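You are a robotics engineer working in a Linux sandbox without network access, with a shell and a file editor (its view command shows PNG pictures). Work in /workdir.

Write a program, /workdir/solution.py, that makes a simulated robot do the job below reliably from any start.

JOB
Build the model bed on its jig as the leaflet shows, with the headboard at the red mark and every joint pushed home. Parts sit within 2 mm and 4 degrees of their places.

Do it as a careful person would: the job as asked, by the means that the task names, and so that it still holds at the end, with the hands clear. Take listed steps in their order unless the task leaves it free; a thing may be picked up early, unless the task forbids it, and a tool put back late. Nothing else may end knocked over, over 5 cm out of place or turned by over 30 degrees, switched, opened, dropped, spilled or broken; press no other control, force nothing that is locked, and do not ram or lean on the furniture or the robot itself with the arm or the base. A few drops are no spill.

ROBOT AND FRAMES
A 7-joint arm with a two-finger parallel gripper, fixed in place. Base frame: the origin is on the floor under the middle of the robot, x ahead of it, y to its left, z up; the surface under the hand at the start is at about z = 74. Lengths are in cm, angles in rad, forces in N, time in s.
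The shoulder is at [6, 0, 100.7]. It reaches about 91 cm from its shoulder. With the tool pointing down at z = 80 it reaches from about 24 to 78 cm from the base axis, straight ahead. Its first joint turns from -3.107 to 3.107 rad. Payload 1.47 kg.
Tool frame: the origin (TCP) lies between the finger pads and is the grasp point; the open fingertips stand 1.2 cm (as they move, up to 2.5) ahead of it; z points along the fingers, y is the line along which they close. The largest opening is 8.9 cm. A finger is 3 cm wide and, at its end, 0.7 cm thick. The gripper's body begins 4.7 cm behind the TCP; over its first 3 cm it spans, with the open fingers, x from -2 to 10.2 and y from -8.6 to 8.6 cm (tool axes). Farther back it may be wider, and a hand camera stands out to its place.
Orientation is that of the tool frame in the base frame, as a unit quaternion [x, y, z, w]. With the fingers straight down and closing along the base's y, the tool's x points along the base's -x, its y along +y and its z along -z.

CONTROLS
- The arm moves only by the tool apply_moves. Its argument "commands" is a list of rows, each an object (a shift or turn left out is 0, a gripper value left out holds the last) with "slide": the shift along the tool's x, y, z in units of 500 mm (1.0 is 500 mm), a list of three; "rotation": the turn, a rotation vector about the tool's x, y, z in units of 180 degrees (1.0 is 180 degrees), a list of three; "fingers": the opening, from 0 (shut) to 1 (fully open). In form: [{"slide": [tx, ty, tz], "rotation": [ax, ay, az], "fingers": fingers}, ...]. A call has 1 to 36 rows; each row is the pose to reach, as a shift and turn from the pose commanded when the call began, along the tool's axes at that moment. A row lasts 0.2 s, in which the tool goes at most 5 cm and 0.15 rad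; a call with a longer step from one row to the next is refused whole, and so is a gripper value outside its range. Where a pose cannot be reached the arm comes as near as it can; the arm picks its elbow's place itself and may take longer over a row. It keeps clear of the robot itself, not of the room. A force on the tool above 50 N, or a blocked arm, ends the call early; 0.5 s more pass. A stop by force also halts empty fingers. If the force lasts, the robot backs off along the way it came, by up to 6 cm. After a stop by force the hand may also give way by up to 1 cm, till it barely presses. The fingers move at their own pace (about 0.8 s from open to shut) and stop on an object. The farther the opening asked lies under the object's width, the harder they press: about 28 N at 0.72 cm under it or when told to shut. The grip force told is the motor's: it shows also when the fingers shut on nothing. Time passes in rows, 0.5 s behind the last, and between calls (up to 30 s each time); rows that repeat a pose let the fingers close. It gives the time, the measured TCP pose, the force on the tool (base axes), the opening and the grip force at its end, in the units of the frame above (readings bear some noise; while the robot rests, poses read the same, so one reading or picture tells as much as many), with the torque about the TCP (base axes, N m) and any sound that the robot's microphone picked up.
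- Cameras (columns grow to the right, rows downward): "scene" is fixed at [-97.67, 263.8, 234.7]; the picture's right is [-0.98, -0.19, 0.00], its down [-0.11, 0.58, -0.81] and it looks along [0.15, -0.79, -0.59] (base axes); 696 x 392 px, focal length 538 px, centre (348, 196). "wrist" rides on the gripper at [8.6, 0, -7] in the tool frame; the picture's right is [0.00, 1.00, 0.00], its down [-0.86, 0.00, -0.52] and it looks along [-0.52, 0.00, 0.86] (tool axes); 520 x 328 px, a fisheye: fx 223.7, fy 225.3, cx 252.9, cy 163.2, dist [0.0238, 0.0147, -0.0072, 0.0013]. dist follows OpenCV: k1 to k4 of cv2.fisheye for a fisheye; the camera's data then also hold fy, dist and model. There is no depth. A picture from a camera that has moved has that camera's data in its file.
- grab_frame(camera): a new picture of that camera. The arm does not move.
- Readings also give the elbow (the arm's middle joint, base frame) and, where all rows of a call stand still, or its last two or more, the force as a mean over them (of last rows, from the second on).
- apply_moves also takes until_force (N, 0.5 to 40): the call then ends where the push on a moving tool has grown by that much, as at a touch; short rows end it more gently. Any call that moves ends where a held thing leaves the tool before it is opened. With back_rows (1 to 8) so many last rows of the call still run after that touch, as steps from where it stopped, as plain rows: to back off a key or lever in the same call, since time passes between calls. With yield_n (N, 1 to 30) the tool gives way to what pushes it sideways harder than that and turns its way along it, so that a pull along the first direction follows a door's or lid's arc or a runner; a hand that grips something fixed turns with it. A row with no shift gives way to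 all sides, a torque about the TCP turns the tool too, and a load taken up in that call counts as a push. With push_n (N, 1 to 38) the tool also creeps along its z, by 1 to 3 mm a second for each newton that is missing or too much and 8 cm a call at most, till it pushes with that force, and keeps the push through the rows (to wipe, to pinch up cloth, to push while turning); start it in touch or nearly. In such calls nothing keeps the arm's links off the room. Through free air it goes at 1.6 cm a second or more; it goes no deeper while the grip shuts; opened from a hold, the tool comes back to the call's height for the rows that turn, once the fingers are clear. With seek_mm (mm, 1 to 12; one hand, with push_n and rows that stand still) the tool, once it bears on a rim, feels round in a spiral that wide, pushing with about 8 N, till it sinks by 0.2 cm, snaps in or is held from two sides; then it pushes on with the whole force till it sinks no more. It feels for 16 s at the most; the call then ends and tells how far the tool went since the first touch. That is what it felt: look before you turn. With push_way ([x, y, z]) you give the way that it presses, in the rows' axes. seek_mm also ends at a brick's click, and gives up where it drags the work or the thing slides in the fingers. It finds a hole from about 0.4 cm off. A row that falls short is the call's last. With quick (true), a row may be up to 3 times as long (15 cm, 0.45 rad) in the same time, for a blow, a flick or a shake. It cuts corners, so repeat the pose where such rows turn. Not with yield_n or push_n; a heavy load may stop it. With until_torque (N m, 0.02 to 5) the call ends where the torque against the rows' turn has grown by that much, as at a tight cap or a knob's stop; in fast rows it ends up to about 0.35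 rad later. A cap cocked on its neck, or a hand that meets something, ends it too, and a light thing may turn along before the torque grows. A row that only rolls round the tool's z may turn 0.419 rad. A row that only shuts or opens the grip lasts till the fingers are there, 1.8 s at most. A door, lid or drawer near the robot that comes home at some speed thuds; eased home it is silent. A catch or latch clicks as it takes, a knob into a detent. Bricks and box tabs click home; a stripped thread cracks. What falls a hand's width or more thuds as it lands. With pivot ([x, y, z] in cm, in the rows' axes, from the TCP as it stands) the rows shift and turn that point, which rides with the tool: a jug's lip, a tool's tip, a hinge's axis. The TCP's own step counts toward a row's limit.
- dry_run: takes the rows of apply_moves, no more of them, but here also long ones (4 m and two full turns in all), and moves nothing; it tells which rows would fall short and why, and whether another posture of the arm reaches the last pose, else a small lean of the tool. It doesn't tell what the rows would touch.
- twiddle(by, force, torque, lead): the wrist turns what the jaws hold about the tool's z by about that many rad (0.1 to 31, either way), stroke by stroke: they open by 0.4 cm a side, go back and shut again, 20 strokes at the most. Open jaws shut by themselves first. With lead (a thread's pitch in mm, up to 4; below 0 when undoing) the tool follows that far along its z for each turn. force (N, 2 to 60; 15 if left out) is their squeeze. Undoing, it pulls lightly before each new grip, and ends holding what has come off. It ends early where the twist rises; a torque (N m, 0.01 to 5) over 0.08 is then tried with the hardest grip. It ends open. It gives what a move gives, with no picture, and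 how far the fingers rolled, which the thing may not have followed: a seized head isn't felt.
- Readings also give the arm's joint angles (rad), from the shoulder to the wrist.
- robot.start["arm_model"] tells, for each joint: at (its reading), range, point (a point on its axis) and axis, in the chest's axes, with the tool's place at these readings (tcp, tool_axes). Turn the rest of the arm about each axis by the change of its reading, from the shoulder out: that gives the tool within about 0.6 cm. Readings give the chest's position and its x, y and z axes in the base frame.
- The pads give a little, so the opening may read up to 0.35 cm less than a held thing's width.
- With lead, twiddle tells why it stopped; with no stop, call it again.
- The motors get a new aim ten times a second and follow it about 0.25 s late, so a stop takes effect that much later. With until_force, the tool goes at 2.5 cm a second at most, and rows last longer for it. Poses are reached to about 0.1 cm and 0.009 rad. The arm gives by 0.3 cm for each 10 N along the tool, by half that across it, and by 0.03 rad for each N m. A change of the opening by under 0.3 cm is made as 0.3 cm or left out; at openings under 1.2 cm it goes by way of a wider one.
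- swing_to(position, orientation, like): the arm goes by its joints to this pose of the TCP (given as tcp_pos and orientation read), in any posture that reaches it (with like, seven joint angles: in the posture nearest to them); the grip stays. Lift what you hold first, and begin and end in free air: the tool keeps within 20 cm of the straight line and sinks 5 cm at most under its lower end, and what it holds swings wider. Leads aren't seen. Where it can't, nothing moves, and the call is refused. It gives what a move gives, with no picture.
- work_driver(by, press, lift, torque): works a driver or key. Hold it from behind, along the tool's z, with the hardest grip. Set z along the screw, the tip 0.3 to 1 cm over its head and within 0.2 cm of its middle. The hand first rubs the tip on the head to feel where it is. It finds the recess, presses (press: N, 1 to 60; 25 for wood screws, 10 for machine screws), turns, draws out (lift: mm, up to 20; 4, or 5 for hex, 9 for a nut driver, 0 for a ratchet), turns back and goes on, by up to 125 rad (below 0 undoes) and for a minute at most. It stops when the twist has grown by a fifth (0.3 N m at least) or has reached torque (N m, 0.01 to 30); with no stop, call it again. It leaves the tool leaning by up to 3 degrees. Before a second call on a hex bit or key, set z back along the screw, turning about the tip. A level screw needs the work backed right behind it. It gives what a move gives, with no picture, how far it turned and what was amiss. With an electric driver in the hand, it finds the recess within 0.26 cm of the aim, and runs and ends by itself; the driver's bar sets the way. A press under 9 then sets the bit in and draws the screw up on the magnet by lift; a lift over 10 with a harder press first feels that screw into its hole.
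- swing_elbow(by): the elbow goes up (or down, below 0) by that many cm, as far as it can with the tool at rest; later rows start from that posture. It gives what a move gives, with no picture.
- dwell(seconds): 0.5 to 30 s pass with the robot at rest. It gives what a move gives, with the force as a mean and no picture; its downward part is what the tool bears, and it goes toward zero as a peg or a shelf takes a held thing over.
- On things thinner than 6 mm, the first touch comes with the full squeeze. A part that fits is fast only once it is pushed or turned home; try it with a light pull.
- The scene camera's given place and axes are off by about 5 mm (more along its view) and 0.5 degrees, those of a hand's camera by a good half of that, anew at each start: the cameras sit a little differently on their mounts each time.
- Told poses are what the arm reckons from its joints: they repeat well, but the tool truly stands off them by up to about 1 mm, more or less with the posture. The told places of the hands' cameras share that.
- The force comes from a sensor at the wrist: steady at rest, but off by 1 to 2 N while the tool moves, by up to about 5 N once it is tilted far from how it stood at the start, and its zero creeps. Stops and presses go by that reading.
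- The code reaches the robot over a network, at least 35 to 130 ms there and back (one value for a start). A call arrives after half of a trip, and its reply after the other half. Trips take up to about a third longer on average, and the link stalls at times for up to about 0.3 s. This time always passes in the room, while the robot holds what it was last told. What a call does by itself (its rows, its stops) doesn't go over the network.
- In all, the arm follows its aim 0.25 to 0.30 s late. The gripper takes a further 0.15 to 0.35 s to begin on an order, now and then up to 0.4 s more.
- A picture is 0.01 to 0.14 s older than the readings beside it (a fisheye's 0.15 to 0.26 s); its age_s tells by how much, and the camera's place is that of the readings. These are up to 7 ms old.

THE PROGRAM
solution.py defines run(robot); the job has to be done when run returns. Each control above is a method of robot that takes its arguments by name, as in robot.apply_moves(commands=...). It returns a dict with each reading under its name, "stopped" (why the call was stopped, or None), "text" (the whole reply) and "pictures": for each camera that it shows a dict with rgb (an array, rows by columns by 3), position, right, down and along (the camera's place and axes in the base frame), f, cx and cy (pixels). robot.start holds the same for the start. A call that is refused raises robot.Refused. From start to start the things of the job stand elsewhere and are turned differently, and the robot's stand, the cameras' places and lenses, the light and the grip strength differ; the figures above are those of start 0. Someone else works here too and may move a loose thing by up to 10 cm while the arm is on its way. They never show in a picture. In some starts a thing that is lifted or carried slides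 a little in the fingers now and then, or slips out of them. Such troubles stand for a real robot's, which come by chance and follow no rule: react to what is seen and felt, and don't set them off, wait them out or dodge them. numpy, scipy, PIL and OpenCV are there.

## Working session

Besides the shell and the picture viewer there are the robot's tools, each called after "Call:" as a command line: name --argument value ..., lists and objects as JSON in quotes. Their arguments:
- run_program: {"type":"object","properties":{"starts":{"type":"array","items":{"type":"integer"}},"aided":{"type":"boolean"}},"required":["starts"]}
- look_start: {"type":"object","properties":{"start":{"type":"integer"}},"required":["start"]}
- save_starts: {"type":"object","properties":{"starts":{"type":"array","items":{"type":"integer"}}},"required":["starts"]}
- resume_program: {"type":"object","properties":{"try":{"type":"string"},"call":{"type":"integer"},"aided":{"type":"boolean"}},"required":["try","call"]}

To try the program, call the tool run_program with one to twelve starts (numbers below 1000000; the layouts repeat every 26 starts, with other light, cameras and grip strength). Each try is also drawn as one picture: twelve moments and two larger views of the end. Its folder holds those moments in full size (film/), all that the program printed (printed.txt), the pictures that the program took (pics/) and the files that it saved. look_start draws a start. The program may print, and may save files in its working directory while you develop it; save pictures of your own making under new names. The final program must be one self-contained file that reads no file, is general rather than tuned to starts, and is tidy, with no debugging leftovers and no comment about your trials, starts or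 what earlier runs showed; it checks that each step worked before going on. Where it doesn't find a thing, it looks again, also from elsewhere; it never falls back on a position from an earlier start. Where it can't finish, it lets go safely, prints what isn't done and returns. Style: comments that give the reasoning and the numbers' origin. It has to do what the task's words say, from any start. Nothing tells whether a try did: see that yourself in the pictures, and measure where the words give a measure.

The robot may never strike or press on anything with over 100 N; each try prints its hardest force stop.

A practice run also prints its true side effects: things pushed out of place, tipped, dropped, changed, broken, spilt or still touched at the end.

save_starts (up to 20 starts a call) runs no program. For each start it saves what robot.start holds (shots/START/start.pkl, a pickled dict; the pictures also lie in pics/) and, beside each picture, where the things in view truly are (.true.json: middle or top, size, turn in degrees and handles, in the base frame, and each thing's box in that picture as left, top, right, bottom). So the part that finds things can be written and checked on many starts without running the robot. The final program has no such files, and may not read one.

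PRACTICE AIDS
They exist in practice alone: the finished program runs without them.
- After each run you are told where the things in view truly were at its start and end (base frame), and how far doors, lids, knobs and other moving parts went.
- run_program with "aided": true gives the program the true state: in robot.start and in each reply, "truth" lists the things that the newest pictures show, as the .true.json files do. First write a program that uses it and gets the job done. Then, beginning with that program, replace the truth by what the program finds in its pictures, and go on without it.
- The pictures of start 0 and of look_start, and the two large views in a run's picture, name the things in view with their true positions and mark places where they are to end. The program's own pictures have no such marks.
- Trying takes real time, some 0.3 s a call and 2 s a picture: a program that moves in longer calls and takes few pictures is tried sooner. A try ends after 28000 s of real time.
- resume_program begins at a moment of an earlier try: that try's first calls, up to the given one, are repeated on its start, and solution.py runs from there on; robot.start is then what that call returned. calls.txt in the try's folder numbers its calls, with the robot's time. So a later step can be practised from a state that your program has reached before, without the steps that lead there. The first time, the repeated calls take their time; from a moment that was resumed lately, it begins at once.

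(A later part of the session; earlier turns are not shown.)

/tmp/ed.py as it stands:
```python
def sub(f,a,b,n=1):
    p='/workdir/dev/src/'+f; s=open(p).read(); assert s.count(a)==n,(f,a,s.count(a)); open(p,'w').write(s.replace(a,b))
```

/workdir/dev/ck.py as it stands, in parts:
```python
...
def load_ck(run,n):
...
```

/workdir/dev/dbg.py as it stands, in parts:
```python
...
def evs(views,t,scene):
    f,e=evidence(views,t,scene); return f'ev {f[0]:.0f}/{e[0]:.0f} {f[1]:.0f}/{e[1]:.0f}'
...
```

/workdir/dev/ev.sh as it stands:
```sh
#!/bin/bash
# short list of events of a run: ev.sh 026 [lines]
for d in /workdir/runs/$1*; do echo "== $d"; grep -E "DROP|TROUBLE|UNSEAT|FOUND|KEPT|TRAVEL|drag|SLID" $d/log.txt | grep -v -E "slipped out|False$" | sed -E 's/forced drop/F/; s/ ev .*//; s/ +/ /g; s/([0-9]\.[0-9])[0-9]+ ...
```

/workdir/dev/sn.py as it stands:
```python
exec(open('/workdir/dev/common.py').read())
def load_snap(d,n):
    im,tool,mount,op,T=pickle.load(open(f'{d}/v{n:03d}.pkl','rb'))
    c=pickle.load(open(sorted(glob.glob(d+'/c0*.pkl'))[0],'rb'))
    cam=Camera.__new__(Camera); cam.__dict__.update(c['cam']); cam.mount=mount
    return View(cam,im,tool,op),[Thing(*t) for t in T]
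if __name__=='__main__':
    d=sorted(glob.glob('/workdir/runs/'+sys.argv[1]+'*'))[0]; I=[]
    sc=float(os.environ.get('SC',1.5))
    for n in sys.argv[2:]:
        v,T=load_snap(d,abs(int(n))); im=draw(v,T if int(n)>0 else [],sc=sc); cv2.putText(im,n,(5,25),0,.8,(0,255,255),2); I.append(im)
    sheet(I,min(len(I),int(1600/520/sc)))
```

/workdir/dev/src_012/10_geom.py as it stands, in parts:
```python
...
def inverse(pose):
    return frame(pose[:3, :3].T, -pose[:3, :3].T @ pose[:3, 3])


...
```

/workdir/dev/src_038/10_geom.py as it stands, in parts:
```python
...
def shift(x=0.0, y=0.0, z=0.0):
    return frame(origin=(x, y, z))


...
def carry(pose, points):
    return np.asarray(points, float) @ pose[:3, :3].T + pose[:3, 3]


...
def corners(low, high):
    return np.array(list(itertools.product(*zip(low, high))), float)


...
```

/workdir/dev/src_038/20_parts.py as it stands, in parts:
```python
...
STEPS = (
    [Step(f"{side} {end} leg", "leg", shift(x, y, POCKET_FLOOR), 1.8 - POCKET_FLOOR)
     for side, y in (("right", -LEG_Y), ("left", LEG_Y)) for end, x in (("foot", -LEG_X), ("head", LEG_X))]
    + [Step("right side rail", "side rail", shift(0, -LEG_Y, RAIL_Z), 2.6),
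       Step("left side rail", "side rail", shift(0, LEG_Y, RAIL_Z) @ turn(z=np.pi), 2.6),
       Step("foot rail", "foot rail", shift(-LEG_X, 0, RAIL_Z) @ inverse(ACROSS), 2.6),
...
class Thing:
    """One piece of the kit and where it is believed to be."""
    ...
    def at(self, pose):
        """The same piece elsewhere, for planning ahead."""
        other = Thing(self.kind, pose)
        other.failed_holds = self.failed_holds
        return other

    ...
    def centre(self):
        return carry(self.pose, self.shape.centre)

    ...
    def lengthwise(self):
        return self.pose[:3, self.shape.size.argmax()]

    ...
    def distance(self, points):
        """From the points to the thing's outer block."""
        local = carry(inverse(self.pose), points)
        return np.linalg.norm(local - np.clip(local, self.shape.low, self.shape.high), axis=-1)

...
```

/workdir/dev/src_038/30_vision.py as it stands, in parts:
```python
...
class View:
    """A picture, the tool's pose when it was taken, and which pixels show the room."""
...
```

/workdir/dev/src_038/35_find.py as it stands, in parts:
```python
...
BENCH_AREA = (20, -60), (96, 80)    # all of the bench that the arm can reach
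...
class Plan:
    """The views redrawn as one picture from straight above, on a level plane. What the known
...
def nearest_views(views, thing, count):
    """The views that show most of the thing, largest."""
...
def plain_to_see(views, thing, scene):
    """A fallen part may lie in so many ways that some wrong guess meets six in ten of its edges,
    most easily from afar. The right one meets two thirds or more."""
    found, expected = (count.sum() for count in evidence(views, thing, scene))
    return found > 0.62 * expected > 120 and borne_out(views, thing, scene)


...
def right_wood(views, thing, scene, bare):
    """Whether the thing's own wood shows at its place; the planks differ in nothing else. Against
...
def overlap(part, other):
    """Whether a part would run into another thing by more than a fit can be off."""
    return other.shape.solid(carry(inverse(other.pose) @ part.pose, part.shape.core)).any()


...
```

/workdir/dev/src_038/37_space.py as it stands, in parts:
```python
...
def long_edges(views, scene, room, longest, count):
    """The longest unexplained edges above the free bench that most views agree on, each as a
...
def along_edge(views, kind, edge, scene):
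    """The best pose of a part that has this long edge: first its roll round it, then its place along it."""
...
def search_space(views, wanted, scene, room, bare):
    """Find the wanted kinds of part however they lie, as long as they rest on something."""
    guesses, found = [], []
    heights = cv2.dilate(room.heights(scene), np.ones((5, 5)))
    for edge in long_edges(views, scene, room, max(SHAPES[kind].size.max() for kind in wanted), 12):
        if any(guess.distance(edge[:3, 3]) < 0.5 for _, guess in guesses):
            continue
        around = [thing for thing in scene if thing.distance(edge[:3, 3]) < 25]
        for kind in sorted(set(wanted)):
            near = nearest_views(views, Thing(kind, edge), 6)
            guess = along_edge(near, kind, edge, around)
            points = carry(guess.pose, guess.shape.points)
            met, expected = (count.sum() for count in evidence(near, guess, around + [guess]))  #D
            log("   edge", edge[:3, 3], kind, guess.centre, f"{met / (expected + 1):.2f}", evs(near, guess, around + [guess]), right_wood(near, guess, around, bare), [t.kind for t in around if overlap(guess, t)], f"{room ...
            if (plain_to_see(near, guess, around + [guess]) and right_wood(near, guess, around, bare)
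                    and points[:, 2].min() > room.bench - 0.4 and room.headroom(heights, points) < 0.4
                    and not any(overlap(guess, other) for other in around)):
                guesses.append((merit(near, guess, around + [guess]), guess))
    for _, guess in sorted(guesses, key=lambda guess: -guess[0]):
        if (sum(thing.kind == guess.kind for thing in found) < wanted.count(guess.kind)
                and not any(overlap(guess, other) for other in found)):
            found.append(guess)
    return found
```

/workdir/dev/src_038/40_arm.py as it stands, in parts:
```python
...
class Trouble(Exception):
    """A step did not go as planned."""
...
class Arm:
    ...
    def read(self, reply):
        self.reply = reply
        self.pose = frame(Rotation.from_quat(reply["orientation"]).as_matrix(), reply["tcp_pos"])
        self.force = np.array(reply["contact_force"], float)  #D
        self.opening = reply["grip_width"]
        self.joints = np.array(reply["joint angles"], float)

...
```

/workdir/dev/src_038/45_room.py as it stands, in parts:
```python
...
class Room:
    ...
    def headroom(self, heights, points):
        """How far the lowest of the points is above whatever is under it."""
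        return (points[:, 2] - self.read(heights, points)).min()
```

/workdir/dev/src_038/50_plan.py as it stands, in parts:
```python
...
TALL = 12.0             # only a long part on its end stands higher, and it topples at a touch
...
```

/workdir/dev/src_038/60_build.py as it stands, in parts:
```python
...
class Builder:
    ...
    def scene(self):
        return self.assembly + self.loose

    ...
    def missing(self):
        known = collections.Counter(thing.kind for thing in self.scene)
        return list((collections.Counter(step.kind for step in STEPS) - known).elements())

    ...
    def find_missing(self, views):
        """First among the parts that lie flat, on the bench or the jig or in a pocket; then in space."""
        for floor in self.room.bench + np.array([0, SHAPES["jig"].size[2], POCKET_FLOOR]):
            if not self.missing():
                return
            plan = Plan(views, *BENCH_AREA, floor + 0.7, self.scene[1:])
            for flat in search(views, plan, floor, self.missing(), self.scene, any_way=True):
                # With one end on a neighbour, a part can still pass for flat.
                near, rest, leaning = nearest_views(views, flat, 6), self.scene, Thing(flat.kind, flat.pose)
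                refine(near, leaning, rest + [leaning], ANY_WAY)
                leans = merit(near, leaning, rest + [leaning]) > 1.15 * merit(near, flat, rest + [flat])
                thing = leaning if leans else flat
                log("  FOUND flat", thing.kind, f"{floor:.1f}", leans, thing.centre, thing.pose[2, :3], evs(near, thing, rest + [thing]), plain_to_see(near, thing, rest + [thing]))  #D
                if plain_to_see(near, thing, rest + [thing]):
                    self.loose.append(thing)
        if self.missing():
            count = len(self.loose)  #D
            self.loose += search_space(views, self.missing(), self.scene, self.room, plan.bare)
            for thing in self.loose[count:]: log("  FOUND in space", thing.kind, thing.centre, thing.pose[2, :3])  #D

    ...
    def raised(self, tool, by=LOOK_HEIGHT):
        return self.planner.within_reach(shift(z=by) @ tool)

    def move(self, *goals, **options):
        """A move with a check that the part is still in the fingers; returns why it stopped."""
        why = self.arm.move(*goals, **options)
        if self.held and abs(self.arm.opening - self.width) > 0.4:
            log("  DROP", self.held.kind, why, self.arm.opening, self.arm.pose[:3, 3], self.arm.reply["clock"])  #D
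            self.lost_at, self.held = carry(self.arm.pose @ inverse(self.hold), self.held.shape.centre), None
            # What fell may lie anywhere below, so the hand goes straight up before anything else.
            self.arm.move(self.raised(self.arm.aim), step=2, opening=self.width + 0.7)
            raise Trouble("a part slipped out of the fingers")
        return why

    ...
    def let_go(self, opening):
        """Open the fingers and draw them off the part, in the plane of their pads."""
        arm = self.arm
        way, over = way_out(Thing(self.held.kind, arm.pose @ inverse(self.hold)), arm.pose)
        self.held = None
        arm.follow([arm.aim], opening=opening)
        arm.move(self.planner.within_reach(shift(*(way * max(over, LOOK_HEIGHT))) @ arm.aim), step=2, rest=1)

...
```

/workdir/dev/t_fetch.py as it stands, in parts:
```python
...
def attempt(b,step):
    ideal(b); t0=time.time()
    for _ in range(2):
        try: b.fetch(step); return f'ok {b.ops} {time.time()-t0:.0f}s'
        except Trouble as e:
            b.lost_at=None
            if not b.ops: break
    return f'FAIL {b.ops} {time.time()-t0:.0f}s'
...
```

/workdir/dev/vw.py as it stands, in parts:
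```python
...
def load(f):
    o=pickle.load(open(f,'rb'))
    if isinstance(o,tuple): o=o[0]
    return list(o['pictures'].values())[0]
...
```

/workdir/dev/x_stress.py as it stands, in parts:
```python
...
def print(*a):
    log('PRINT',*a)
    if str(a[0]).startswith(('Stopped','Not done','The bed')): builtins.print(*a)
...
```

```bash
cd /workdir && cat dev/src/35_find.py; sed -n 95,204p dev/src/30_vision.py
```

```text
# ----------------------------------------------------------------------------------------------
# Finding things: a plan of the bench suggests places, and the edges in the pictures decide
# ----------------------------------------------------------------------------------------------

BENCH_AREA = (20, -60), (96, 80)    # all of the bench that the arm can reach


def tints(rgb):
    """Redness, yellowness and lightness as logarithms: light and colour cast only add to them."""
    red, green, blue = np.moveaxis(np.log(rgb + 8), -1, 0)
    return np.stack([red - green, green - blue, green], -1)


class Plan:
    """The views redrawn as one picture from straight above, on a level plane. What the known
    things hide is left out."""

    CELL = 0.2

    def __init__(self, views, low, high, height, known=()):
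        self.low, self.height = np.array(low, float), height
        x, y = np.meshgrid(*(np.arange(a, b, self.CELL) for a, b in zip(low, high)))
        grid = np.stack([x, y, np.full_like(x, height)], -1)
        total, weights, least_red = 0, 1e-12, np.full(x.shape, 9.0)
        for view in views:
            sight = view.pose[:3, 3] - grid
            steep = unit(sight)[..., 2]
            pixels = view.pixels(grid)
            usable = view.shows(pixels, known) & (steep > 0.55)
            tint = tints(view.colours(pixels))
            weight = usable * steep ** 8
            total, weights = total + tint * weight[..., None], weights + weight
            least_red = np.where(usable, np.minimum(least_red, tint[..., 0]), least_red)
        self.seen = least_red < 9
        mean = total / weights[..., None]
        self.bare = np.median(mean[self.seen], axis=0)
        self.tint = np.where(self.seen[..., None], mean - self.bare, 0).astype(np.float32)
        self.unexplained = self.seen.astype(np.uint8)
        # A cell that looks red from every side lies in a part, not behind one.
        self.red = np.where(self.seen, least_red - self.bare[0], 0).astype(np.float32)

    def wood(self, wood):
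        """About 1 on that wood and 0 on the bench. The limits lie half way between the woods'
        tints: redness 0.3 and more for cherry, 0.15 for the dark plank and 1 for the mark."""
        redness, yellowness, lightness = np.moveaxis(self.tint, -1, 0)
        if wood == "mark":
            return np.clip((redness - 0.55) / 0.3, 0, 1)
        if wood == "cherry":
            return np.clip((self.red - 0.05) / 0.2, 0, 1)
        if wood == "dark":
            return np.clip(self.red / 0.1, 0, 1) * np.clip(-lightness / 0.4 - 1, 0, 1)
        # Pale wood is only a little lighter than the bench, so it is told from what lies round it.
        ridge = cv2.morphologyEx(cv2.blur(lightness + 1.5 * yellowness, (3, 3)), cv2.MORPH_TOPHAT, np.ones((13, 13)))
        return np.clip((ridge - 0.04) / 0.2, 0, 1) * (self.red < 0.1)

    def erase(self, thing):
        outline = np.round((thing.corners()[:, :2] - self.low) / self.CELL).astype(np.int32)
        cv2.fillConvexPoly(self.unexplained, cv2.convexHull(outline), 0)

    def bars(self, wood, length, width, count):
        """The best places for a bar of that wood and size, as (score, x, y, yaw)."""
        image = (self.wood(wood) * cv2.erode(self.unexplained, np.ones((3, 3)))).astype(np.float32)
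        image = cv2.morphologyEx(image, cv2.MORPH_TOPHAT, np.ones((35, 35)))    # no part is 7 cm wide
        side = int(np.hypot(*image.shape))
        half_length, half_width = length / 2 / self.CELL, width / 2 / self.CELL

        def mean(picture, along, across, at=(0, 0)):
            box = cv2.blur(picture, (int(along) | 1, int(across) | 1))
            return [np.roll(box, (round(k * at[1]), round(k * at[0])), (0, 1)) for k in (-1, 1)]

        best, yaws = np.zeros(image.shape, np.float32), np.zeros(image.shape)
        # From one yaw to the next, the bar's ends move by half a centimetre.
        for yaw in np.arange(0, np.pi, min(1 / length, 0.15)):
            warp = cv2.getRotationMatrix2D(np.array(image.shape[::-1]) / 2, np.degrees(yaw), 1)
            warp[:, 2] += (side - np.array(image.shape[::-1])) / 2
            level = cv2.warpAffine(image, warp, (side, side))
            inner = mean(level, 2 * half_length - 2, 2 * half_width - 2)[0]
            flanks = mean(level, 2 * half_length, 3, (0, half_width + 3))
            tips = mean(level, 7, 2 * half_width - 2, (half_length - 5, 0))
            beyond = mean(level, 3, 2 * half_width - 2, (half_length + 3, 0))
            score = (inner - np.maximum(*flanks) / 2 - np.minimum(*flanks) / 2) / 2 + (sum(tips) - sum(beyond)) / 4
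            score = np.minimum(score, 1.5 * (inner - np.minimum(*flanks)))
            score = cv2.warpAffine(score, warp, image.shape[::-1], flags=cv2.WARP_INVERSE_MAP | cv2.INTER_LINEAR)
            yaws[score > best] = yaw
            best = np.maximum(best, score)
        peaks = np.argwhere((best > 0.2) & (best == cv2.dilate(best, np.ones((9, 9)))))
        found = [(best[r, c], *(self.low + self.CELL * np.array([c, r])), yaws[r, c]) for r, c in peaks]
        return sorted(found, reverse=True)[:count]


def rests(kind, any_way=False):
    """The ways a part can lie with its longer side along x: as the kit is laid out, or on any face."""
    shape = SHAPES[kind]
    return [attitude for attitude in shape.attitudes if shape.extent(attitude)[0] >= shape.extent(attitude)[1]
            and (any_way or (abs(attitude[2, 0]) if kind == "post" else attitude[2, 2]) == 1)]


def nearest_views(views, thing, count):
    """The views that show most of the thing, largest."""
    points = carry(thing.pose, thing.shape.points[::7])

    def worth(view):
        return (view.shows(view.pixels(points)) / ((points - view.pose[:3, 3]) ** 2).sum(1)).sum()
    return sorted(views, key=worth, reverse=True)[:count]


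def evidence(views, thing, scene):
    """How many of the thing's edge points lie on an edge in the views, and how many should:
    each for the edges that run along the part in the picture and for those that run across it,
    which alone show a lengthwise shift. Points that crowd closer than 2 pixels count for less."""
    found, expected = np.zeros(2), np.zeros(2)
    for view in views:
        points, tangents = sightings(view, thing, scene)
        if len(points):
            _, offset, clarity = view.edges(points, tangents, 2)
            edge, axis = (view.pixels(points + Shape.SPACING * way) - view.pixels(points)
                          for way in (tangents, thing.lengthwise))
            across = (np.abs((unit(edge) * unit(axis)).sum(1)) < 0.87).astype(int)
            weight = np.minimum(np.linalg.norm(edge, axis=1) / 2, 1)
            found += np.bincount(across, weight * np.sqrt(clarity) * np.exp(-0.5 * (offset / 0.7) ** 2), 2)
            expected += np.bincount(across, weight, 2)
    return found, expected


def merit(views, thing, scene):
    """The evidence beyond chance: a wrong guess meets some edge about three times in ten."""
    found, expected = evidence(views, thing, scene)
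    return (found - 0.3 * expected).sum()


def borne_out(views, thing, scene, share=0.5):
    """A right pose meets 70 to 95 in a hundred of its edges, fewer of the short ones across."""
    found, expected = evidence(views, thing, scene)
    return found.sum() > share * expected.sum() + 5 and found[1] >= 0.35 * expected[1] - 1


def plain_to_see(views, thing, scene):
    """A fallen part may lie in so many ways that some wrong guess meets six in ten of its edges,
    most easily from afar. The right one meets two thirds or more."""
    found, expected = (count.sum() for count in evidence(views, thing, scene))
    return found > 0.62 * expected > 120 and borne_out(views, thing, scene)


def gone(views, thing, scene):
    """Whether the views show the thing's place well, and no more of its edges than chance would."""
    found, expected = evidence(views, thing, scene)
    return expected.sum() > 100 and found.sum() < 0.38 * expected.sum()


def right_wood(views, thing, scene, bare):
    """Whether the thing's own wood shows at its place; the planks differ in nothing else. Against
    the bare bench, redness and yellowness add up to about 0.27 for the dark one, 0.5 for cherry
    and -0.12 for paper."""
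    shape, others = thing.shape, [other for other in scene if other is not thing]
    core = carry(thing.pose, shape.core[::5])
    seen = [tints(view.colours(view.pixels(core[None])))[0, view.visible(core, others)] for view in views]
    redness, yellowness, _ = np.median(np.vstack(seen + [bare]), axis=0) - bare
    if "plank" in thing.kind and (redness + yellowness < 0.39) != (shape.wood == "dark"):
        return False
    return (redness < 0.1) == (shape.wood == "pale") and redness + yellowness > -0.06


def refine(views, thing, scene, give, anchor=None):
    """Fit one thing, also trying shifts along its length that are too long for a fit to catch."""
    fit(views, [Body([thing], give, anchor)], scene, (8, 6, 4, 3, 2))
    start, scores = thing.pose, {}
    way = thing.lengthwise * (1, 1, give[2] > 0.05)     # never into the bench that it stands on
    # A side rail also fits fairly well with its pockets one place on.
    for slide in [*np.arange(-12, 13) * 0.125] + [-SLAT_PITCH, SLAT_PITCH] * (thing.kind == "side rail"):
        thing.pose = shift(*(slide * way)) @ start
        found, expected = evidence(views, thing, scene)
        # Long edges fit wherever the part is put, so for them it is the misses that tell.
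        scores[slide] = (found - (0.8, 0.3) * expected).sum() - max(abs(slide), slide ** 2 / 2)
    thing.pose = shift(*(max(scores, key=scores.get) * way)) @ start
    fit(views, [Body([thing], give, anchor)], scene, (3, 2, 2))


LYING = (1, 1, 0.01, 0.001, 0.001, 0.1)     # the give of a part that lies on something level


def overlap(part, other):
    """Whether a part would run into another thing by more than a fit can be off."""
    return other.shape.solid(carry(inverse(other.pose) @ part.pose, part.shape.core)).any()


def search(views, plan, floor, wanted, scene, any_way=False):
    """Find the wanted kinds of part (a list, with repeats) lying at the height of floor, among
    the known things of the scene. The best borne out are taken first; their marks are then wiped
    off the plan, so that fainter ones come up in the next pass."""
    wanted, found, tried = list(wanted), [], {}
    for thing in scene:
        if thing.corners()[:, 2].max() > floor + 0.3:
            plan.erase(thing)
    for extra in (2, 4, 8, 12):
        for kind in sorted(set(wanted)):
            shape = SHAPES[kind]
            for number, attitude in enumerate(rests(kind, any_way)):
                length, width, height = shape.extent(attitude)
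                for _, x, y, yaw in plan.bars(shape.wood, length, width, wanted.count(kind) + extra):
                    key = kind, number, round(x, 1), round(y, 1)
                    if key not in tried:
                        thing = Thing(kind, shift(x, y, floor + height / 2) @ turn(z=yaw) @ attitude)
                        near = nearest_views(views, thing, 6)
                        around = [thing] + [t for t in scene + found if t.distance(thing.centre) < 20]
                        fit(near, [Body([thing], LYING)], around, (6, 5, 4, 3, 2, 2))
                        good = borne_out(near, thing, around) and right_wood(near, thing, around, plan.bare)
                        tried[key] = thing, merit(near, thing, around), good
        for thing, _, good in sorted(tried.values(), key=lambda guess: -guess[1]):
            if good and thing.kind in wanted and not any(overlap(thing, other) for other in scene + found):
                wanted.remove(thing.kind)
                found.append(thing)
                plan.erase(thing)
    return found


def find_jig(views, bench):
    """The jig, by its red mark; fitting it also tells the camera's true place on the tool."""
    best, best_merit = None, 0
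    for _, x, y, yaw in Plan(views, *BENCH_AREA, bench + SHAPES["jig"].size[2]).bars("mark", 10, 1.6, 3):
        for side in (-1, 1):
            jig = Thing("jig", shift(x, y, bench) @ turn(z=yaw + side * np.pi / 2) @ shift(x=-MARK_X))
            near = nearest_views(views, jig, 8)
            fit(near, [Body([jig], (1, 1, 0.5, 0.001, 0.001, 0.1))], [jig], (12, 10, 8, 6, 5, 4, 3))
            # Till the camera's place is known, the views disagree and the edges fit only loosely.
            found, expected = evidence(near, jig, [jig])
            if (found - 0.15 * expected).sum() > best_merit:
                best, best_merit = jig, (found - 0.15 * expected).sum()
    return best


                seen[seen] = ~thing.hides(points[seen], eye)
        return seen

    def edges(self, points, tangents, reach):
        """Look across each edge point, up to reach pixels to both sides, for the colour step that
        is most likely it. Gives the pixels found, their distances and how clear the steps are."""
        pixels = self.pixels(points)
        along = self.pixels(points + 0.01 * tangents) - pixels
        end_on = np.linalg.norm(along, axis=1) < 0.025
        along = unit(along)
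        across = along[:, ::-1] * (-1, 1)
        offsets = np.arange(-reach - 1, reach + 1.01, 0.5)
        line = pixels[:, None] + offsets[:, None] * across[:, None]
        profile = sum(self.colours(line + k * along[:, None], cv2.INTER_CUBIC) for k in (-1.2, 0, 1.2)) / 3
        # Steps count against the local brightness, so that shadow and exposure do not matter.
        steps = np.linalg.norm(profile[:, 2:] - profile[:, :-2], axis=2)
        steps /= np.linalg.norm(profile.mean(1), axis=1, keepdims=True) + 20
        peak, offsets = steps[:, 1:-1], offsets[2:-2]
        score = ((peak >= steps[:, :-2]) & (peak > steps[:, 2:])) * peak * np.exp(-0.5 * (offsets / reach) ** 2)
        best = np.arange(len(points)), score.argmax(1)
        # The lens blurs light, not pixel values, which draws a step 0.2 pixels to its dark side.
        light = np.abs(profile) ** 1.7
        light = np.linalg.norm(light[:, 2:] - light[:, :-2], axis=2)
        before, middle, after = (light[best[0], best[1] + k] for k in range(3))
        curvature = np.minimum(before - 2 * middle + after, -1e-9)
        offset = offsets[best[1]] + np.clip(0.25 * (before - after) / curvature, -0.5, 0.5)
        # Wood grain makes steps of about 0.02 per pixel, a good edge 0.1 or more.
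        clarity = np.where((score[best] > 0.02) & ~end_on, np.minimum(peak[best] / 0.1, 1), 0)
        return pixels + offset[:, None] * across, offset, clarity


class Body:
    """Things that a fit moves as one. The give is how far they may be off (one standard deviation
    for each of three shifts and three turns) about the anchor, along the anchor's axes."""

    def __init__(self, things, give, anchor=None):
        self.things, self.give = things, np.array(give, float)
        self.anchor = shift(*things[0].centre) if anchor is None else anchor
        self.moved = np.zeros(6)
        self.origins = [thing.pose for thing in things]

    def nudge(self, step):
        self.moved += step
        motion = self.anchor @ untwist(self.moved) @ inverse(self.anchor)
        for thing, origin in zip(self.things, self.origins):
            thing.pose = motion @ origin


def sightings(view, thing, scene):
    """The thing's edge points that the view should show, and their directions."""
    points = carry(thing.pose, thing.shape.points)
    seen = view.visible(points, scene)
    return points[seen], thing.shape.tangents[seen] @ thing.pose[:3, :3].T


def fit(views, bodies, scene, reaches, calibrate=False):
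    """Move the bodies till their edges lie on those in the views: one robust Gauss-Newton step
    for each search reach (pixels). With calibrate, the camera's mount and the errors of the
    tool's readings are fitted too. Returns each body's remaining standard deviations."""
    camera = views[0].camera
    give = [body.give for body in bodies]
    if calibrate:
        # The mount is told to about 3 mm and 0.3 degrees; readings differ by some 0.3 mm.
        give += [(0.4,) * 3 + (0.006,) * 3] + [(0.03,) * 3 + (0.001,) * 3] * len(views)
    stiffness = 1 / np.concatenate(give) ** 2
    mount_index = 6 * len(bodies)
    sighted = {}
    for round_, reach in enumerate(reaches):
        normal, slope = np.diag(stiffness), np.zeros(len(stiffness))
        for v, view in enumerate(views):
            eye = view.pose
            for b, body in enumerate(bodies):
                for thing in body.things:
                    if round_ % 3 == 0:
                        sighted[v, thing] = view.visible(carry(thing.pose, thing.shape.points), scene)
                    seen = sighted[v, thing]
                    if not seen.any():
                        continue
                    points = carry(thing.pose, thing.shape.points[seen])
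                    tangents = thing.shape.tangents[seen] @ thing.pose[:3, :3].T
                    found, _, clarity = view.edges(points, tangents, reach)
                    # The miss, in pixels, of each point from the plane through the found edge.
                    sight = points - eye[:3, 3]
                    plane = unit(np.cross(camera.rays(found) @ eye[:3, :3].T, tangents))
                    plane *= camera.focal[0] / np.linalg.norm(sight, axis=1, keepdims=True)
                    miss = (plane * sight).sum(1)
                    weight = clarity / (1 + (miss / (reach / 4)) ** 2) ** 2
                    axes = body.anchor[:3, :3]
                    rates = [plane @ axes, np.cross(points - body.anchor[:3, 3], plane) @ axes]
                    index = list(range(6 * b, 6 * b + 6))
                    if calibrate:
                        rates += [-plane @ eye[:3, :3], np.cross(plane, sight) @ eye[:3, :3]] * 2
                        index += [*range(mount_index, mount_index + 6),
                                  *range(mount_index + 6 * v + 6, mount_index + 6 * v + 12)]
                    rates = np.hstack(rates)
                    normal[np.ix_(index, index)] += rates.T @ (rates * weight[:, None])
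                    slope[index] += rates.T @ (weight * miss)
        state = [body.moved for body in bodies]
        if calibrate:
            state += [twist(inverse(camera.told) @ camera.mount)] + [view.slack for view in views]
        step = -np.linalg.solve(normal, slope + stiffness * np.concatenate(state)).reshape(-1, 6)
        for body, part in zip(bodies, step):
            body.nudge(part)
        if calibrate:
            camera.mount = camera.mount @ untwist(step[len(bodies)])
            for view, part in zip(views, step[len(bodies) + 1:]):
                view.slack = view.slack + part
    return np.sqrt(np.diag(np.linalg.inv(normal)))[:mount_index].reshape(-1, 6)
```

```bash
cd /workdir && ls dev; cat > /tmp/r.py <<'EOF'
exec(open('/workdir/dev/ck.py').read())
b=load_ck('038_start5',163); d='/workdir/runs/038_start5'
V=[]
for n in range(42,47):
    im,tool,mount,op,T=pickle.load(open(f'{d}/v{n:03d}.pkl','rb')); V.append(View(b.camera,im,tool,op))
plan=Plan(V,*BENCH_AREA,b.room.bench+1.7,b.scene[1:])
e=next(long_edges(V,b.scene,b.room,28.2,12)); around=[t for t in b.scene if t.distance(e[:3,3])<25]
near=nearest_views(V,Thing('side rail',e),6); g=along_edge(near,'side rail',e,around)
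P=carry(g.pose,g.shape.points)
print(g.pose,g.centre,plain_to_see(near,g,around+[g]),right_wood(near,g,around,plan.bare),P[:,2].min(),b.room.bench,[overlap(g,o) for o in around],evs(near,g,around+[g]))
EOF
python3 /tmp/r.py
```

```text
a.png
b.png
cam.py
ck.py
common.py
dbg.py
dims.pkl
dims.py
ev.sh
final.sh
fit0.py
found0.pkl
found1.pkl
found2.pkl
found3.pkl
found4.pkl
found5.pkl
found6.pkl
found7.pkl
found8.pkl
found9.pkl
kin.py
lay.png
layouts.py
lib0.py
lint.py
mk.sh
mkres.py
o1.txt
o2.txt
post.py
room0.npz
room1.npz
room2.npz
room3.npz
room4.npz
room5.npz
room6.npz
room7.npz
room8.npz
room9.npz
sn.py
sol_020.py
src
src_012
src_021
src_022
src_023
src_026
src_027
src_028
src_030
src_031
src_038
state.py
sv.py
t.py
t.tmp.py
t2.py
t3.py
t4.py
t5.py
t6.py
t_em.py
t_fa.py
t_fetch.py
t_j6.py
t_lay.py
t_leaf.py
t_meas.py
t_near.py
t_onend.py
t_pitch.py
t_rec.py
t_res.py
t_see.py
t_sim.py
t_sp.py
t_sv.py
t_sv2.py
vw.py
x_drag.py
x_feel.py
x_j.py
x_r.py
x_run.py
x_stress.py
x_survey.py
x_top.py
zoom.py
[[-0.914 -0.251 -0.32  53.331]
 [-0.334  0.016  0.942  9.332]
 [-0.232  0.968 -0.098 77.306]
 [ 0.     0.     0.     1.   ]] [52.915 10.557 77.179] True True 73.21831025282984 73.96653 [np.False_, np.False_, np.False_, np.False_, np.False_, np.False_, np.False_, np.False_] ev 914/1185 208/267
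```

```bash
cd /workdir && python3 - <<'EOF'
import pickle,glob
last=None
for f in sorted(glob.glob('runs/038_start5/t*.pkl'))[40:]:
    T=pickle.load(open(f,'rb'))
    s=[(t['centre'],t['yaw'],t.get('tilt')) for t in T if 'side' in t['name']]
    if s!=last: print(f[-8:],s)
    last=s
EOF
sed -n '165,$p' runs/038_start5/log.txt | grep -v "edge \[\|measure\|checkpoint" | cut -c1-150 | awk '/\[v/{printf "%s", $0; next} {print}' | head -50
```

```text
t041.pkl [([46.5, 10.2, 75.3], -90.0, 0), ([53.7, 5.3, 75.3], -93.0, 0)]
t042.pkl [([52.9, 10.6, 77.1], -160.0, 95), ([53.7, 5.3, 75.3], -93.0, 0)]
t080.pkl [([52.9, 10.6, 77.1], -160.0, 95), ([53.8, 5.3, 75.3], -93.0, 1)]
t081.pkl [([12.3, 29.9, 0.6], -13.0, 90), ([77.4, 7.5, 83.9], 90.0, 1)]
t082.pkl [([12.3, 29.9, 0.6], -13.0, 90), ([77.3, 7.6, 79.3], 90.0, 0)]
 find again [55.694  9.039 83.946] ['side rail']
   [v47 call 175]   [v48 call 177]   [v49 call 179]   [v50 call 181]   [v51 call 183]   [v52 call 185]  FOUND flat side rail 74.0 True [62.003 55.912 74.799] [0.    0.994 0.109] ev 511/777 39/107 True
 find again [55.694  9.039 83.946] []
right side rail 362.9
  see slat True ev 105/114 10/10
  see side rail False ev 50/90 7/35
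   [v53 call 187] pick slat cost 2.9 tilt 0.45 roll 0.00 moved [-0.053 -0.126 -0.002] None w 1.59 27.5 [-0.04   0.042 -0.001]
  free [0.02  0.211 0.002] gain 1.9 True
   [v54 call 191]  hand [ 0.019 -0.008  0.006 -0.     0.     0.   ] work [0. 0. 0.] ev 66/71 5/5
  free [ 0.139  0.182 -0.015] gain 3.9 True
   [v55 call 193]  hand [ 0.011 -0.016  0.007 -0.001 -0.     0.001] work [ 0.028 -0.074  0.006] ev 61/69 5/5
  lower stopped in row 4:  [ 0.029 -0.015  0.024  0.002 -0.    -0.001] [-0.1  0.2  0.5]
  see post True ev 178/231 25/27
  see side rail False ev 100/170 11/48
   [v56 call 199] TROUBLE a part is not where it was
PRINT right side rail: a part is not where it was
right side rail 417.3
   [v57 call 201]   [v58 call 203]   [v59 call 205]   [v60 call 207]   [v61 call 209]  DOUBT side rail [62.003 55.912 74.799] ev 453/1283 54/288 22.4365868097984
  DOUBT side rail [62.003 55.912 74.799] ev 453/1283 54/288 22.4365868097984
 find again [62.003 55.912 74.799] ['side rail']
   [v62 call 211]   [v63 call 213]   [v64 call 215]   [v65 call 217]   [v66 call 219]   [v67 call 221] find again [62.003 55.912 74.799] ['side rail']
   [v68 call 223]  SWING [ 34.44 -27.86  92.85] [ 58.149 -40.677  91.989] [ 0.075 -0.571 -0.895  2.592 -0.494  0.703 -0.087]
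   [v69 call 227]   [v70 call 229]   [v71 call 231]   [v72 call 233]   [v73 call 235]   [v74 call 237]   [v75 call 239]   [v76 call 241]   [v77 call 243]   [v78 call 245] find again [62.003 55.912 74.799] ['side rail']
right side rail 556.2
  see side rail True ev 161/218 43/51
   [v79 call 247] pick side rail cost 2.7 tilt 0.15 roll 0.00 moved [ 0.028 -0.053 -0.   ] None w 1.18 27.3 [0.076 0.022 0.002]
  free [-0.001 -0.011 -0.001] gain -0.4 True
   [v80 call 251]  hand [-0.029  0.085 -0.01   0.    -0.002 -0.   ] work [ 0.033 -0.005  0.006] ev 72/104 25/36
  free [ 0.003 -0.014 -0.   ] gain -0.4 True
   [v81 call 254]  hand [ 0.01   0.012 -0.012 -0.    -0.001 -0.002] work [-0.005 -0.006  0.009] ev 89/104 27/34
  align 1 [-0.01   0.04   0.061 -0.001 -0.001 -0.   ]
  lower stopped in row 16: [ 0.07  -0.012  0.016 -0.006 -0.003 -0.002] [-0.2  0.1  0.3]
   [v82 call 259]left side rail 611.5
 TROUBLE no side rail was found
PRINT left side rail: no side rail was found
left side rail 611.5
   [v83 call 261]   [v84 call 263]   [v85 call 265]   [v86 call 267]   [v87 call 269] find again [68.822  7.534 74.916] ['side rail']
   [v88 call 271]   [v89 call 273]   [v90 call 275]   [v91 call 277]   [v92 call 279]   [v93 call 281]  FOUND flat side rail 74.0 True [61.949 55.292 75.374] [ 0.004 -0.354  0.935] ev 350/408 24/70 True
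 find again [68.822  7.534 74.916] []
left side rail 673.5
  see post True ev 177/230 22/27
  see side rail False ev 97/199 14/66
   [v94 call 283] TROUBLE a part is not where it was
PRINT left side rail: a part is not where it was
left side rail 694.4
   [v95 call 285]   [v96 call 287]   [v97 call 289]   [v98 call 291]   [v99 call 293]  DOUBT side rail [61.949 55.292 75.374] ev 363/1082 64/264 21.183431558430964
  DOUBT side rail [61.949 55.292 75.374] ev 363/1082 64/264 21.183431558430964
 find again [61.949 55.292 75.374] ['side rail']
   [v100 call 295]   [v101 call 297]   [v102 call 299]   [v103 call 301]   [v104 call 303]   [v105 call 305] find again [61.949 55.292 75.374] ['side rail']
  SWING [32.52 55.93 91.98] [ 34.427 -27.852  92.997] [ 1.035  0.319  0.164  1.916 -0.642  0.588  1.117]
```

```bash
cd /workdir && python3 - <<'EOF'
import pickle,glob
last=None
for f in sorted(glob.glob('runs/038_start97/t*.pkl'))[98:]:
    T=pickle.load(open(f,'rb'))
    s=[(t['centre'],t['yaw'],t.get('tilt'),t.get('foot_top_z')) for t in T if 'side' in t['name']]
    if s!=last: print(f[-8:],s)
    last=s
EOF
sed -n '374,$p' runs/038_start97/log.txt | grep -v "measure\|checkpoint" | cut -c1-150 | awk '/\[v/{printf "%s", $0; next} {print}' | head -24;  SC=1 python3 dev/sn.py 038_start97 100 101 102 103 104 105
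```

```text
t099.pkl [([35.8, 6.2, 74.6], -90.0, 90, [74.0, 75.2]), ([62.3, 12.6, 79.3], 90.0, 0, [78.0, 80.6])]
t100.pkl [([36.0, 6.2, 74.6], -90.0, 90, [74.0, 75.2]), ([62.3, 12.6, 79.3], 90.0, 0, [78.0, 80.6])]
t101.pkl [([29.9, 1.7, 75.1], -178.0, 91, [71.1, 79.0]), ([62.3, 12.6, 79.3], 90.0, 0, [78.0, 80.6])]
left side rail 977.3
   [v101 call 421]   [v102 call 423]   [v103 call 425]   [v104 call 427]   [v105 call 429]  DOUBT post [35.001 48.815 74.674] ev 49/136 25/30 39.848870566131616
   edge [32.443  0.389 76.027] side rail [29.966  1.592 74.854] 0.79 ev 1105/1390 275/346 True [] -2.84
   edge [ 28.233 -26.156  74.288] side rail [ 28.11  -20.027  72.39 ] 0.56 ev 556/979 14/43 False [] -2.90
   edge [ 28.257 -23.408  74.233] side rail [ 27.926 -18.733  74.952] 0.49 ev 496/974 12/55 False [] -0.36
   edge [ 28.269 -22.886  74.253] side rail [ 28.111 -20.027  72.392] 0.56 ev 555/980 15/43 False [] -2.91
   edge [ 28.19  -28.17   74.156] side rail [ 28.107 -20.02   72.385] 0.56 ev 554/979 15/43 False [] -2.91
   edge [ 31.402 -23.018  81.508] side rail [ 32.536 -19.872  86.258] 0.27 ev 106/361 25/121 False [] 2.24
   edge [ 39.51  -33.795  74.138] side rail [ 39.231 -34.346  72.625] 0.61 ev 715/1088 22/127 False [] -2.51
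   edge [36.322  0.4   76.612] side rail [29.881  1.612 74.924] 0.43 ev 525/1214 66/146 True [] -4.22
   edge [34.303  0.391 76.646] side rail [26.563  1.074 74.331] 0.40 ev 434/1036 54/196 True [] -3.39
   edge [ 31.783 -22.285  82.346] side rail [ 30.433 -22.527  80.687] 0.36 ev 165/437 51/163 False [] -1.84
   edge [ 30.877 -20.771  80.307] side rail [ 31.508 -16.518  83.201] 0.29 ev 85/322 41/112 False [] -0.94
   edge [28.2   -0.094 74.271] side rail [33.399  1.17  74.75 ] 0.43 ev 533/1200 77/207 True ['jig', 'leg'] -5.46
 find again [36.76   0.301 92.833] ['side rail']
   [v106 call 431]   [v107 call 433]   [v108 call 435]   [v109 call 437]   [v110 call 439]   [v111 call 441]  FOUND flat side rail 75.5 False [48.582 57.167 76.805] [-0. -0. -1.] ev 161/276 16/47 False
  FOUND flat side rail 74.7 False [48.495 58.248 76.006] [-0. -0. -1.] ev 164/271 17/47 False
   edge [32.445  0.362 76.082] side rail [29.971  1.592 74.852] 0.80 ev 1327/1667 341/430 True [] -2.85
   edge [36.063  0.444 76.726] side rail [29.932  1.628 74.929] 0.56 ev 829/1470 105/200 True [] -3.47
   edge [ 28.233 -26.156  74.288] side rail [ 28.102 -20.029  72.372] 0.56 ev 725/1271 19/58 False [] -2.91
   edge [34.213  0.307 76.783] side rail [29.834  1.55  75.509] 0.49 ev 699/1487 208/363 True [] -2.69
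   edge [ 39.51  -33.795  74.138] side rail [ 39.103 -34.452  72.519] 0.61 ev 908/1368 36/167 False [] -2.63
   edge [ 28.257 -23.408  74.233] side rail [ 28.002 -16.457  75.125] 0.53 ev 672/1240 18/55 False [] -0.12
   edge [34.32   0.431 76.544] side rail [30.019  1.098 74.388] 0.52 ev 809/1548 55/115 True [] -4.28
```

View /workdir/dev/a.png

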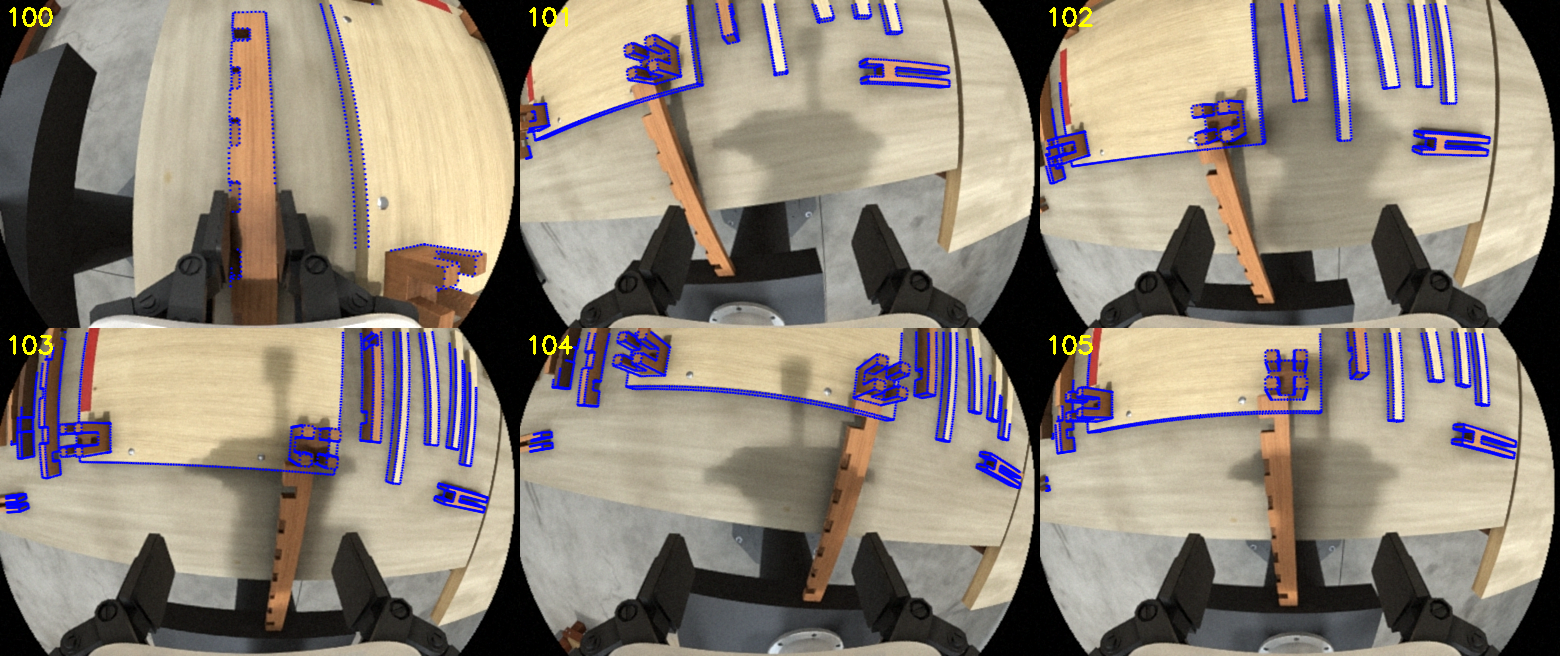

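```bash
cd /workdir && python3 - <<'EOF'
exec(open('/tmp/ed.py').read())
sub('37_space.py','''            if (plain_to_see(near, guess, around + [guess]) and right_wood(near, guess, around, bare)
                    and points[:, 2].min() > room.bench - 0.4 and room.headroom(heights, points) < 0.4
                    and not any(overlap(guess, other) for other in around)):
''','''            if (plain_to_see(near, guess, around + [guess]) and right_wood(near, guess, around, bare)
                    and room.admits(guess) and room.headroom(heights, points) < 0.4
                    and not any(overlap(guess, other) for other in around)):
''')
sub('45_room.py','''        return (points[:, 2] - self.read(heights, points)).min()
''','''        return (points[:, 2] - self.read(heights, points)).min()

    def admits(self, thing):
        """Whether a part can lie so: not in the wares, whose rims look much like rails, nor in the
        bench. Only an end that juts out over the edge may dip below its top."""
        points = carry(thing.pose, thing.shape.points)
        sunk = (points[:, 2] < self.bench - 0.4) & self.read(self.used, points)
        return thing.centre[2] > self.read(self.clutter, thing.centre) and not sunk.any()
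''')
sub('60_build.py','''                if plain_to_see(near, thing, rest + [thing]):
''','''                if plain_to_see(near, thing, rest + [thing]) and self.room.admits(thing):
''')
sub('60_build.py','''            self.lost_at, self.held = carry(self.arm.pose @ inverse(self.hold), self.held.shape.centre), None
            # What fell may lie anywhere below, so the hand goes straight up before anything else.
            self.arm.move(self.raised(self.arm.aim), step=2, opening=self.width + 0.7)
            raise Trouble("a part slipped out of the fingers")
''','''            fallen = self.held.at(self.arm.pose @ inverse(self.hold))
            self.lost_at = fallen.centre
            # One that hung end down may be standing there, and is kept clear of till that is known.
            if abs(fallen.lengthwise[2]) > 0.95 and fallen.shape.size.max() > TALL:
                self.loose.append(fallen.at(shift(z=self.room.bench - fallen.corners()[:, 2].min()) @ fallen.pose))
            self.let_go(self.width + 0.7)
            raise Trouble("a part slipped out of the fingers")
''')
EOF
sed -i 's/60\*55/60*130/' dev/dbg.py; grep -n "def lattice" -A8 dev/src/10_geom.py; grep -n "def take_stock" -A30 dev/src/60_build.py | head -5
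```

```text
65:def lattice(low, high, spacing):
66-    """Points on the faces of a box."""
67-    ticks = [np.linspace(a, b, int(np.ceil((b - a) / spacing)) + 1) for a, b in zip(low, high)]
68-    points = np.stack(np.meshgrid(*ticks), -1).reshape(-1, 3)
69-    return points[(np.isclose(points, low) | np.isclose(points, high)).any(1)]
70-
71-
72-QUARTER_TURNS = sorted(np.round(Rotation.create_group("O").as_matrix()) + 0.0, key=lambda axes: -np.trace(axes))
73-
145:    def take_stock(self, views):
146-        """Bring what is believed of all parts into line with the views."""
147-        self.find_work(views, self.jig.centre)
148-        moved = [thing for thing in self.loose if not self.still_there(views, thing)]
149-        self.loose = [thing for thing in self.loose if thing not in moved]
```

```bash
cd /workdir && cat > dev/t_fc.py <<'EOF'
# replay a find: t_fc.py RUN CALL FIRST LAST
exec(open('/workdir/dev/t_fetch.py').read().split("if __name__")[0])
run=sys.argv[1]; b=load_ck(run,int(sys.argv[2])); d='/workdir/runs/'+run; V=[]
for n in range(int(sys.argv[3]),int(sys.argv[4])+1):
    im,tool,mount,op,T=pickle.load(open(f'{d}/v{n:03d}.pkl','rb')); V.append(View(b.camera,im,tool,op))
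log=lambda *a:print(*a) if 'FOUND' in str(a[0]) else None
t0=time.time(); b.find_missing(V); print(b.missing(),time.time()-t0)
print(attempt(b,STEPS[len(b.built)]))
EOF
ls runs/038_start97/c04*; python3 dev/t_fc.py 038_start5 163 42 46 & python3 dev/t_fc.py 038_start97 $(ls runs/038_start97/c04* | sed 's/.*c0//; s/.pkl//' | awk '$1>=418 && $1<=420' | head -1) 101 105; wait
```

```text
runs/038_start97/c0402.pkl
runs/038_start97/c0409.pkl
runs/038_start97/c0419.pkl
runs/038_start97/c0463.pkl
  FOUND in space side rail [52.915 10.557 77.179] [-0.232  0.968 -0.098]
[] 168.44998908042908
ok ['side 0.30>1.05@48,-14', 'side 0.15'] 5s
  FOUND in space side rail [29.965  1.592 74.854] [-0.241  0.97  -0.011]
[] 188.22869849205017
ok ['side 0.51>0.82@34,-8', 'side 0.82>0.75@34,-14', 'side 0.00'] 11s
```

```bash
cd /workdir && for s in 10 17 91; do dev/ev.sh 038_start$s 40 | cut -c1-120; tail -3 runs/038_start$s/log.txt | cut -c1-120; done
```

```text
== /workdir/runs/038_start10
 DROP side rail F 2.6 [41.1 17.1 85.6] 194.4
 FOUND flat side rail 73.9 False [36.1 17.1 75.1] [ 0. -0. 1.]
 DROP side rail F 2.6 [45.3 17.5 85.5] 260.6
 FOUND in space side rail [45.3 17.8 79.2] [-0.0 0.0 1. ]
 DROP foot rail F 2.7 [53.6 6.0 85.5] 343.8
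 FOUND flat foot rail 73.9 False [57.3 -1.3 74.4] [-0. 1. -0.]
 DROP foot rail F 4.1 [35.8 15.3 90.7] 441.5
 FOUND flat foot rail 73.9 False [29.9 12.8 74.4] [0. 1. 0.]
 DROP head rail F 2.6 [53.7 28.9 85.5] 593.8
 FOUND in space head rail [53.0 29.9 81.7] [ 0. -0.0 1. ]
 DROP head rail F 2.6 [53.7 29.1 85.6] 656.3
 FOUND in space head rail [53.8 28.5 81.0] [-0.0 -0.8 0.4]
 TROUBLE a part may lie the other way round
 DROP beam F 2.6 [50.6 2.7 85.3] 783.9
 FOUND flat beam 73.9 False [48.1 -3.1 74.4] [0. 1. 0.]
 DROP beam F 2.6 [43.5 4.4 98.5] 877.4
 FOUND flat beam 73.9 False [33.5 -9.3 74.4] [ 0. 1. -0.]
 TROUBLE a part is not where it was
 FOUND flat beam 74.9 False [ 54.3 -14.3 75.4] [-0. 1. 0.]
 SLID
 TROUBLE no beam was found
 FOUND in space beam [55.0 -0.9 78.2] [ 0.3 -0.9 -0.1]
 TROUBLE a part is not where it was
 DROP post F 3.9 [41.7 44.6 81.1] 1546.7
 FOUND flat post 73.9 False [40.6 51.6 74.8] [ 1. -0. -0.]
  see post True ev 154/181 24/27
   [v205 call 685]
 pick post cost 0.1 tilt 0.00 roll -0.00 moved [ 0.073 -0.01  -0.004] None w 2.39 27.6 [-0.003 -0.019 -0.005]
== /workdir/runs/038_start17
 DROP leg F 4.7 [62.3 4.0 82.6] 85.7
 FOUND flat leg 73.9 False [55.4 -0.8 76.6] [ 0. -0. 1.]
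 DROP leg F 4.7 [46.9 39.4 83.3] 138.7
 FOUND flat leg 73.9 False [38.3 43.2 75.4] [-1. -0. -0.]
 SLID
 DROP leg stopped in row 28: the held thing left the tool; the commanded pose is now the measured one 0.0 [38.
 FOUND flat leg 73.9 False [38.2 31.1 76.6] [ 0. -0. 1.]
 DROP side rail F 2.6 [56.4 14.8 85.4] 307.5
 FOUND in space side rail [46.5 13.4 76.9] [-0.0 -0.9 0.0]
 DROP side rail stopped in row 5: the held thing left the tool; the commanded pose is now the measured one 0.0
 FOUND in space side rail [46.6 12.8 76.9] [-0.0 -0.9 0.0]
 TROUBLE a part is not where it was
 FOUND flat side rail 73.9 False [37.9 10.9 74.4] [-0. 1. 0.]
 DROP side rail F 4.1 [37. 7.3 84.0] 548.9
 FOUND flat side rail 73.9 False [38.6 10.9 74.4] [-0. 1. -0.]
 TROUBLE a part is not where it was
 FOUND flat side rail 73.9 False [42.8 11.5 74.4 ] [0. 1. 0.]
 DROP side rail F 4.1 [42.7 3.7 93.0] 686.7
 FOUND flat side rail 73.9 False [44.6 7.9 74.4] [0. 1. 0.]
 DROP foot rail F 2.7 [ 52.1 -11.9 80.2] 814.4
 FOUND in space foot rail [ 49.7 -17.9 75.7] [ 0.0 -0.0 0.9]
 SLID
 DROP beam F 2.7 [64.0 6.6 85.2] 944.6
 FOUND in space beam [62.6 1.7 79.1 ] [ 0.3 0.2 -0.8]
 DROP beam F 2.7 [61.4 14.6 88.3 ] 1002.2
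 FOUND in space beam [61.5 8.2 80.5] [ 0.3 -0.9 0.0]
 DROP post F 3.9 [56.6 7.7 93.5] 1313.2
 FOUND flat post 73.9 False [48.0 -1.6 75.0] [-0. 1. -0.]
 DROP cherry plank F 2.6 [56.9 33.9 93.3] 1452.0
 FOUND flat cherry plank 73.9 False [56.6 35.2 74.4] [-0. 1. 0.]
 DROP dark plank stopped in row 6: the held thing left the tool; the commanded pose is now the measured one 0.
   [v210 call 710]
   [v211 call 712]
   [v212 call 714]
== /workdir/runs/038_start91
 DROP leg F 4.7 [46.6 32.0 83.5] 91.5
 FOUND flat leg 73.9 False [43.6 37.1 76.7] [0. 0. 1.]
 TROUBLE a part is not where it was
 FOUND flat leg 73.9 False [45.5 43.1 76.7] [-0. -0. 1.]
 DROP side rail F 2.6 [48.3 12.2 85.5] 251.4
 FOUND flat side rail 73.9 False [38.8 12.3 74.5] [ 0. -1. -0.]
 DROP side rail F 2.6 [46.9 15.5 85.6] 297.9
 FOUND flat side rail 73.9 False [42.5 16.3 74.5] [ 0. 1. -0.]
 DROP side rail F 2.6 [36.5 -0.6 94.3] 485.7
 FOUND flat side rail 73.9 False [22.4 -5.9 75.2] [-0. -0. 1.]
 DROP head rail F 2.6 [58.9 24.0 85.7 ] 589.0
 FOUND in space head rail [58.8 26.5 80.5] [ 0.0 -0.0 1. ]
 DROP beam F 2.6 [60.3 4.8 85.2] 717.2
 FOUND in space beam [60.6 -4.6 78.6] [ 0.3 -0.2 -0.9]
 drag slat [-1.0 -1.1 0. ] stopped in row 6: th [ 0.0 -0.0 0.1]
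 DROP post F 3.9 [44.6 33.4 82.0] 998.5
 FOUND flat post 73.9 False [43.8 39.1 74.9 ] [ 1. -0. 0.]
 DROP dark plank F 2.6 [58.8 24.1 94.3] 1137.9
 FOUND in space dark plank [59.5 26.4 81.6] [0.0 0.0 1. ]
 drag dark plank [7.7 2.0 0. ] stopped in row 5: th [-0.0 0.0 0.1 ]
 FOUND flat dark plank 73.9 True [62.2 37.3 74.6] [-0.0 1. 0.0]
 DROP dark plank F 2.6 [52.1 -2.2 85.8] 1297.0
 FOUND flat dark plank 73.9 False [ 48.9 -10.2 74.5] [0. 1. 0.]
 DROP cherry plank F 2.6 [62.2 36.2 85.1] 1420.4
 FOUND flat cherry plank 73.9 False [65.6 39.4 75.1] [-0. -0. 1.]
  measure slat 5 [ 0.006 -0.008 -0.015] 0.006 ev 588/721 32/43
  measure slat 5 [ 0.015  0.014 -0.013] 0.009 ev 591/641 31/42
PRINT The bed is built.
```

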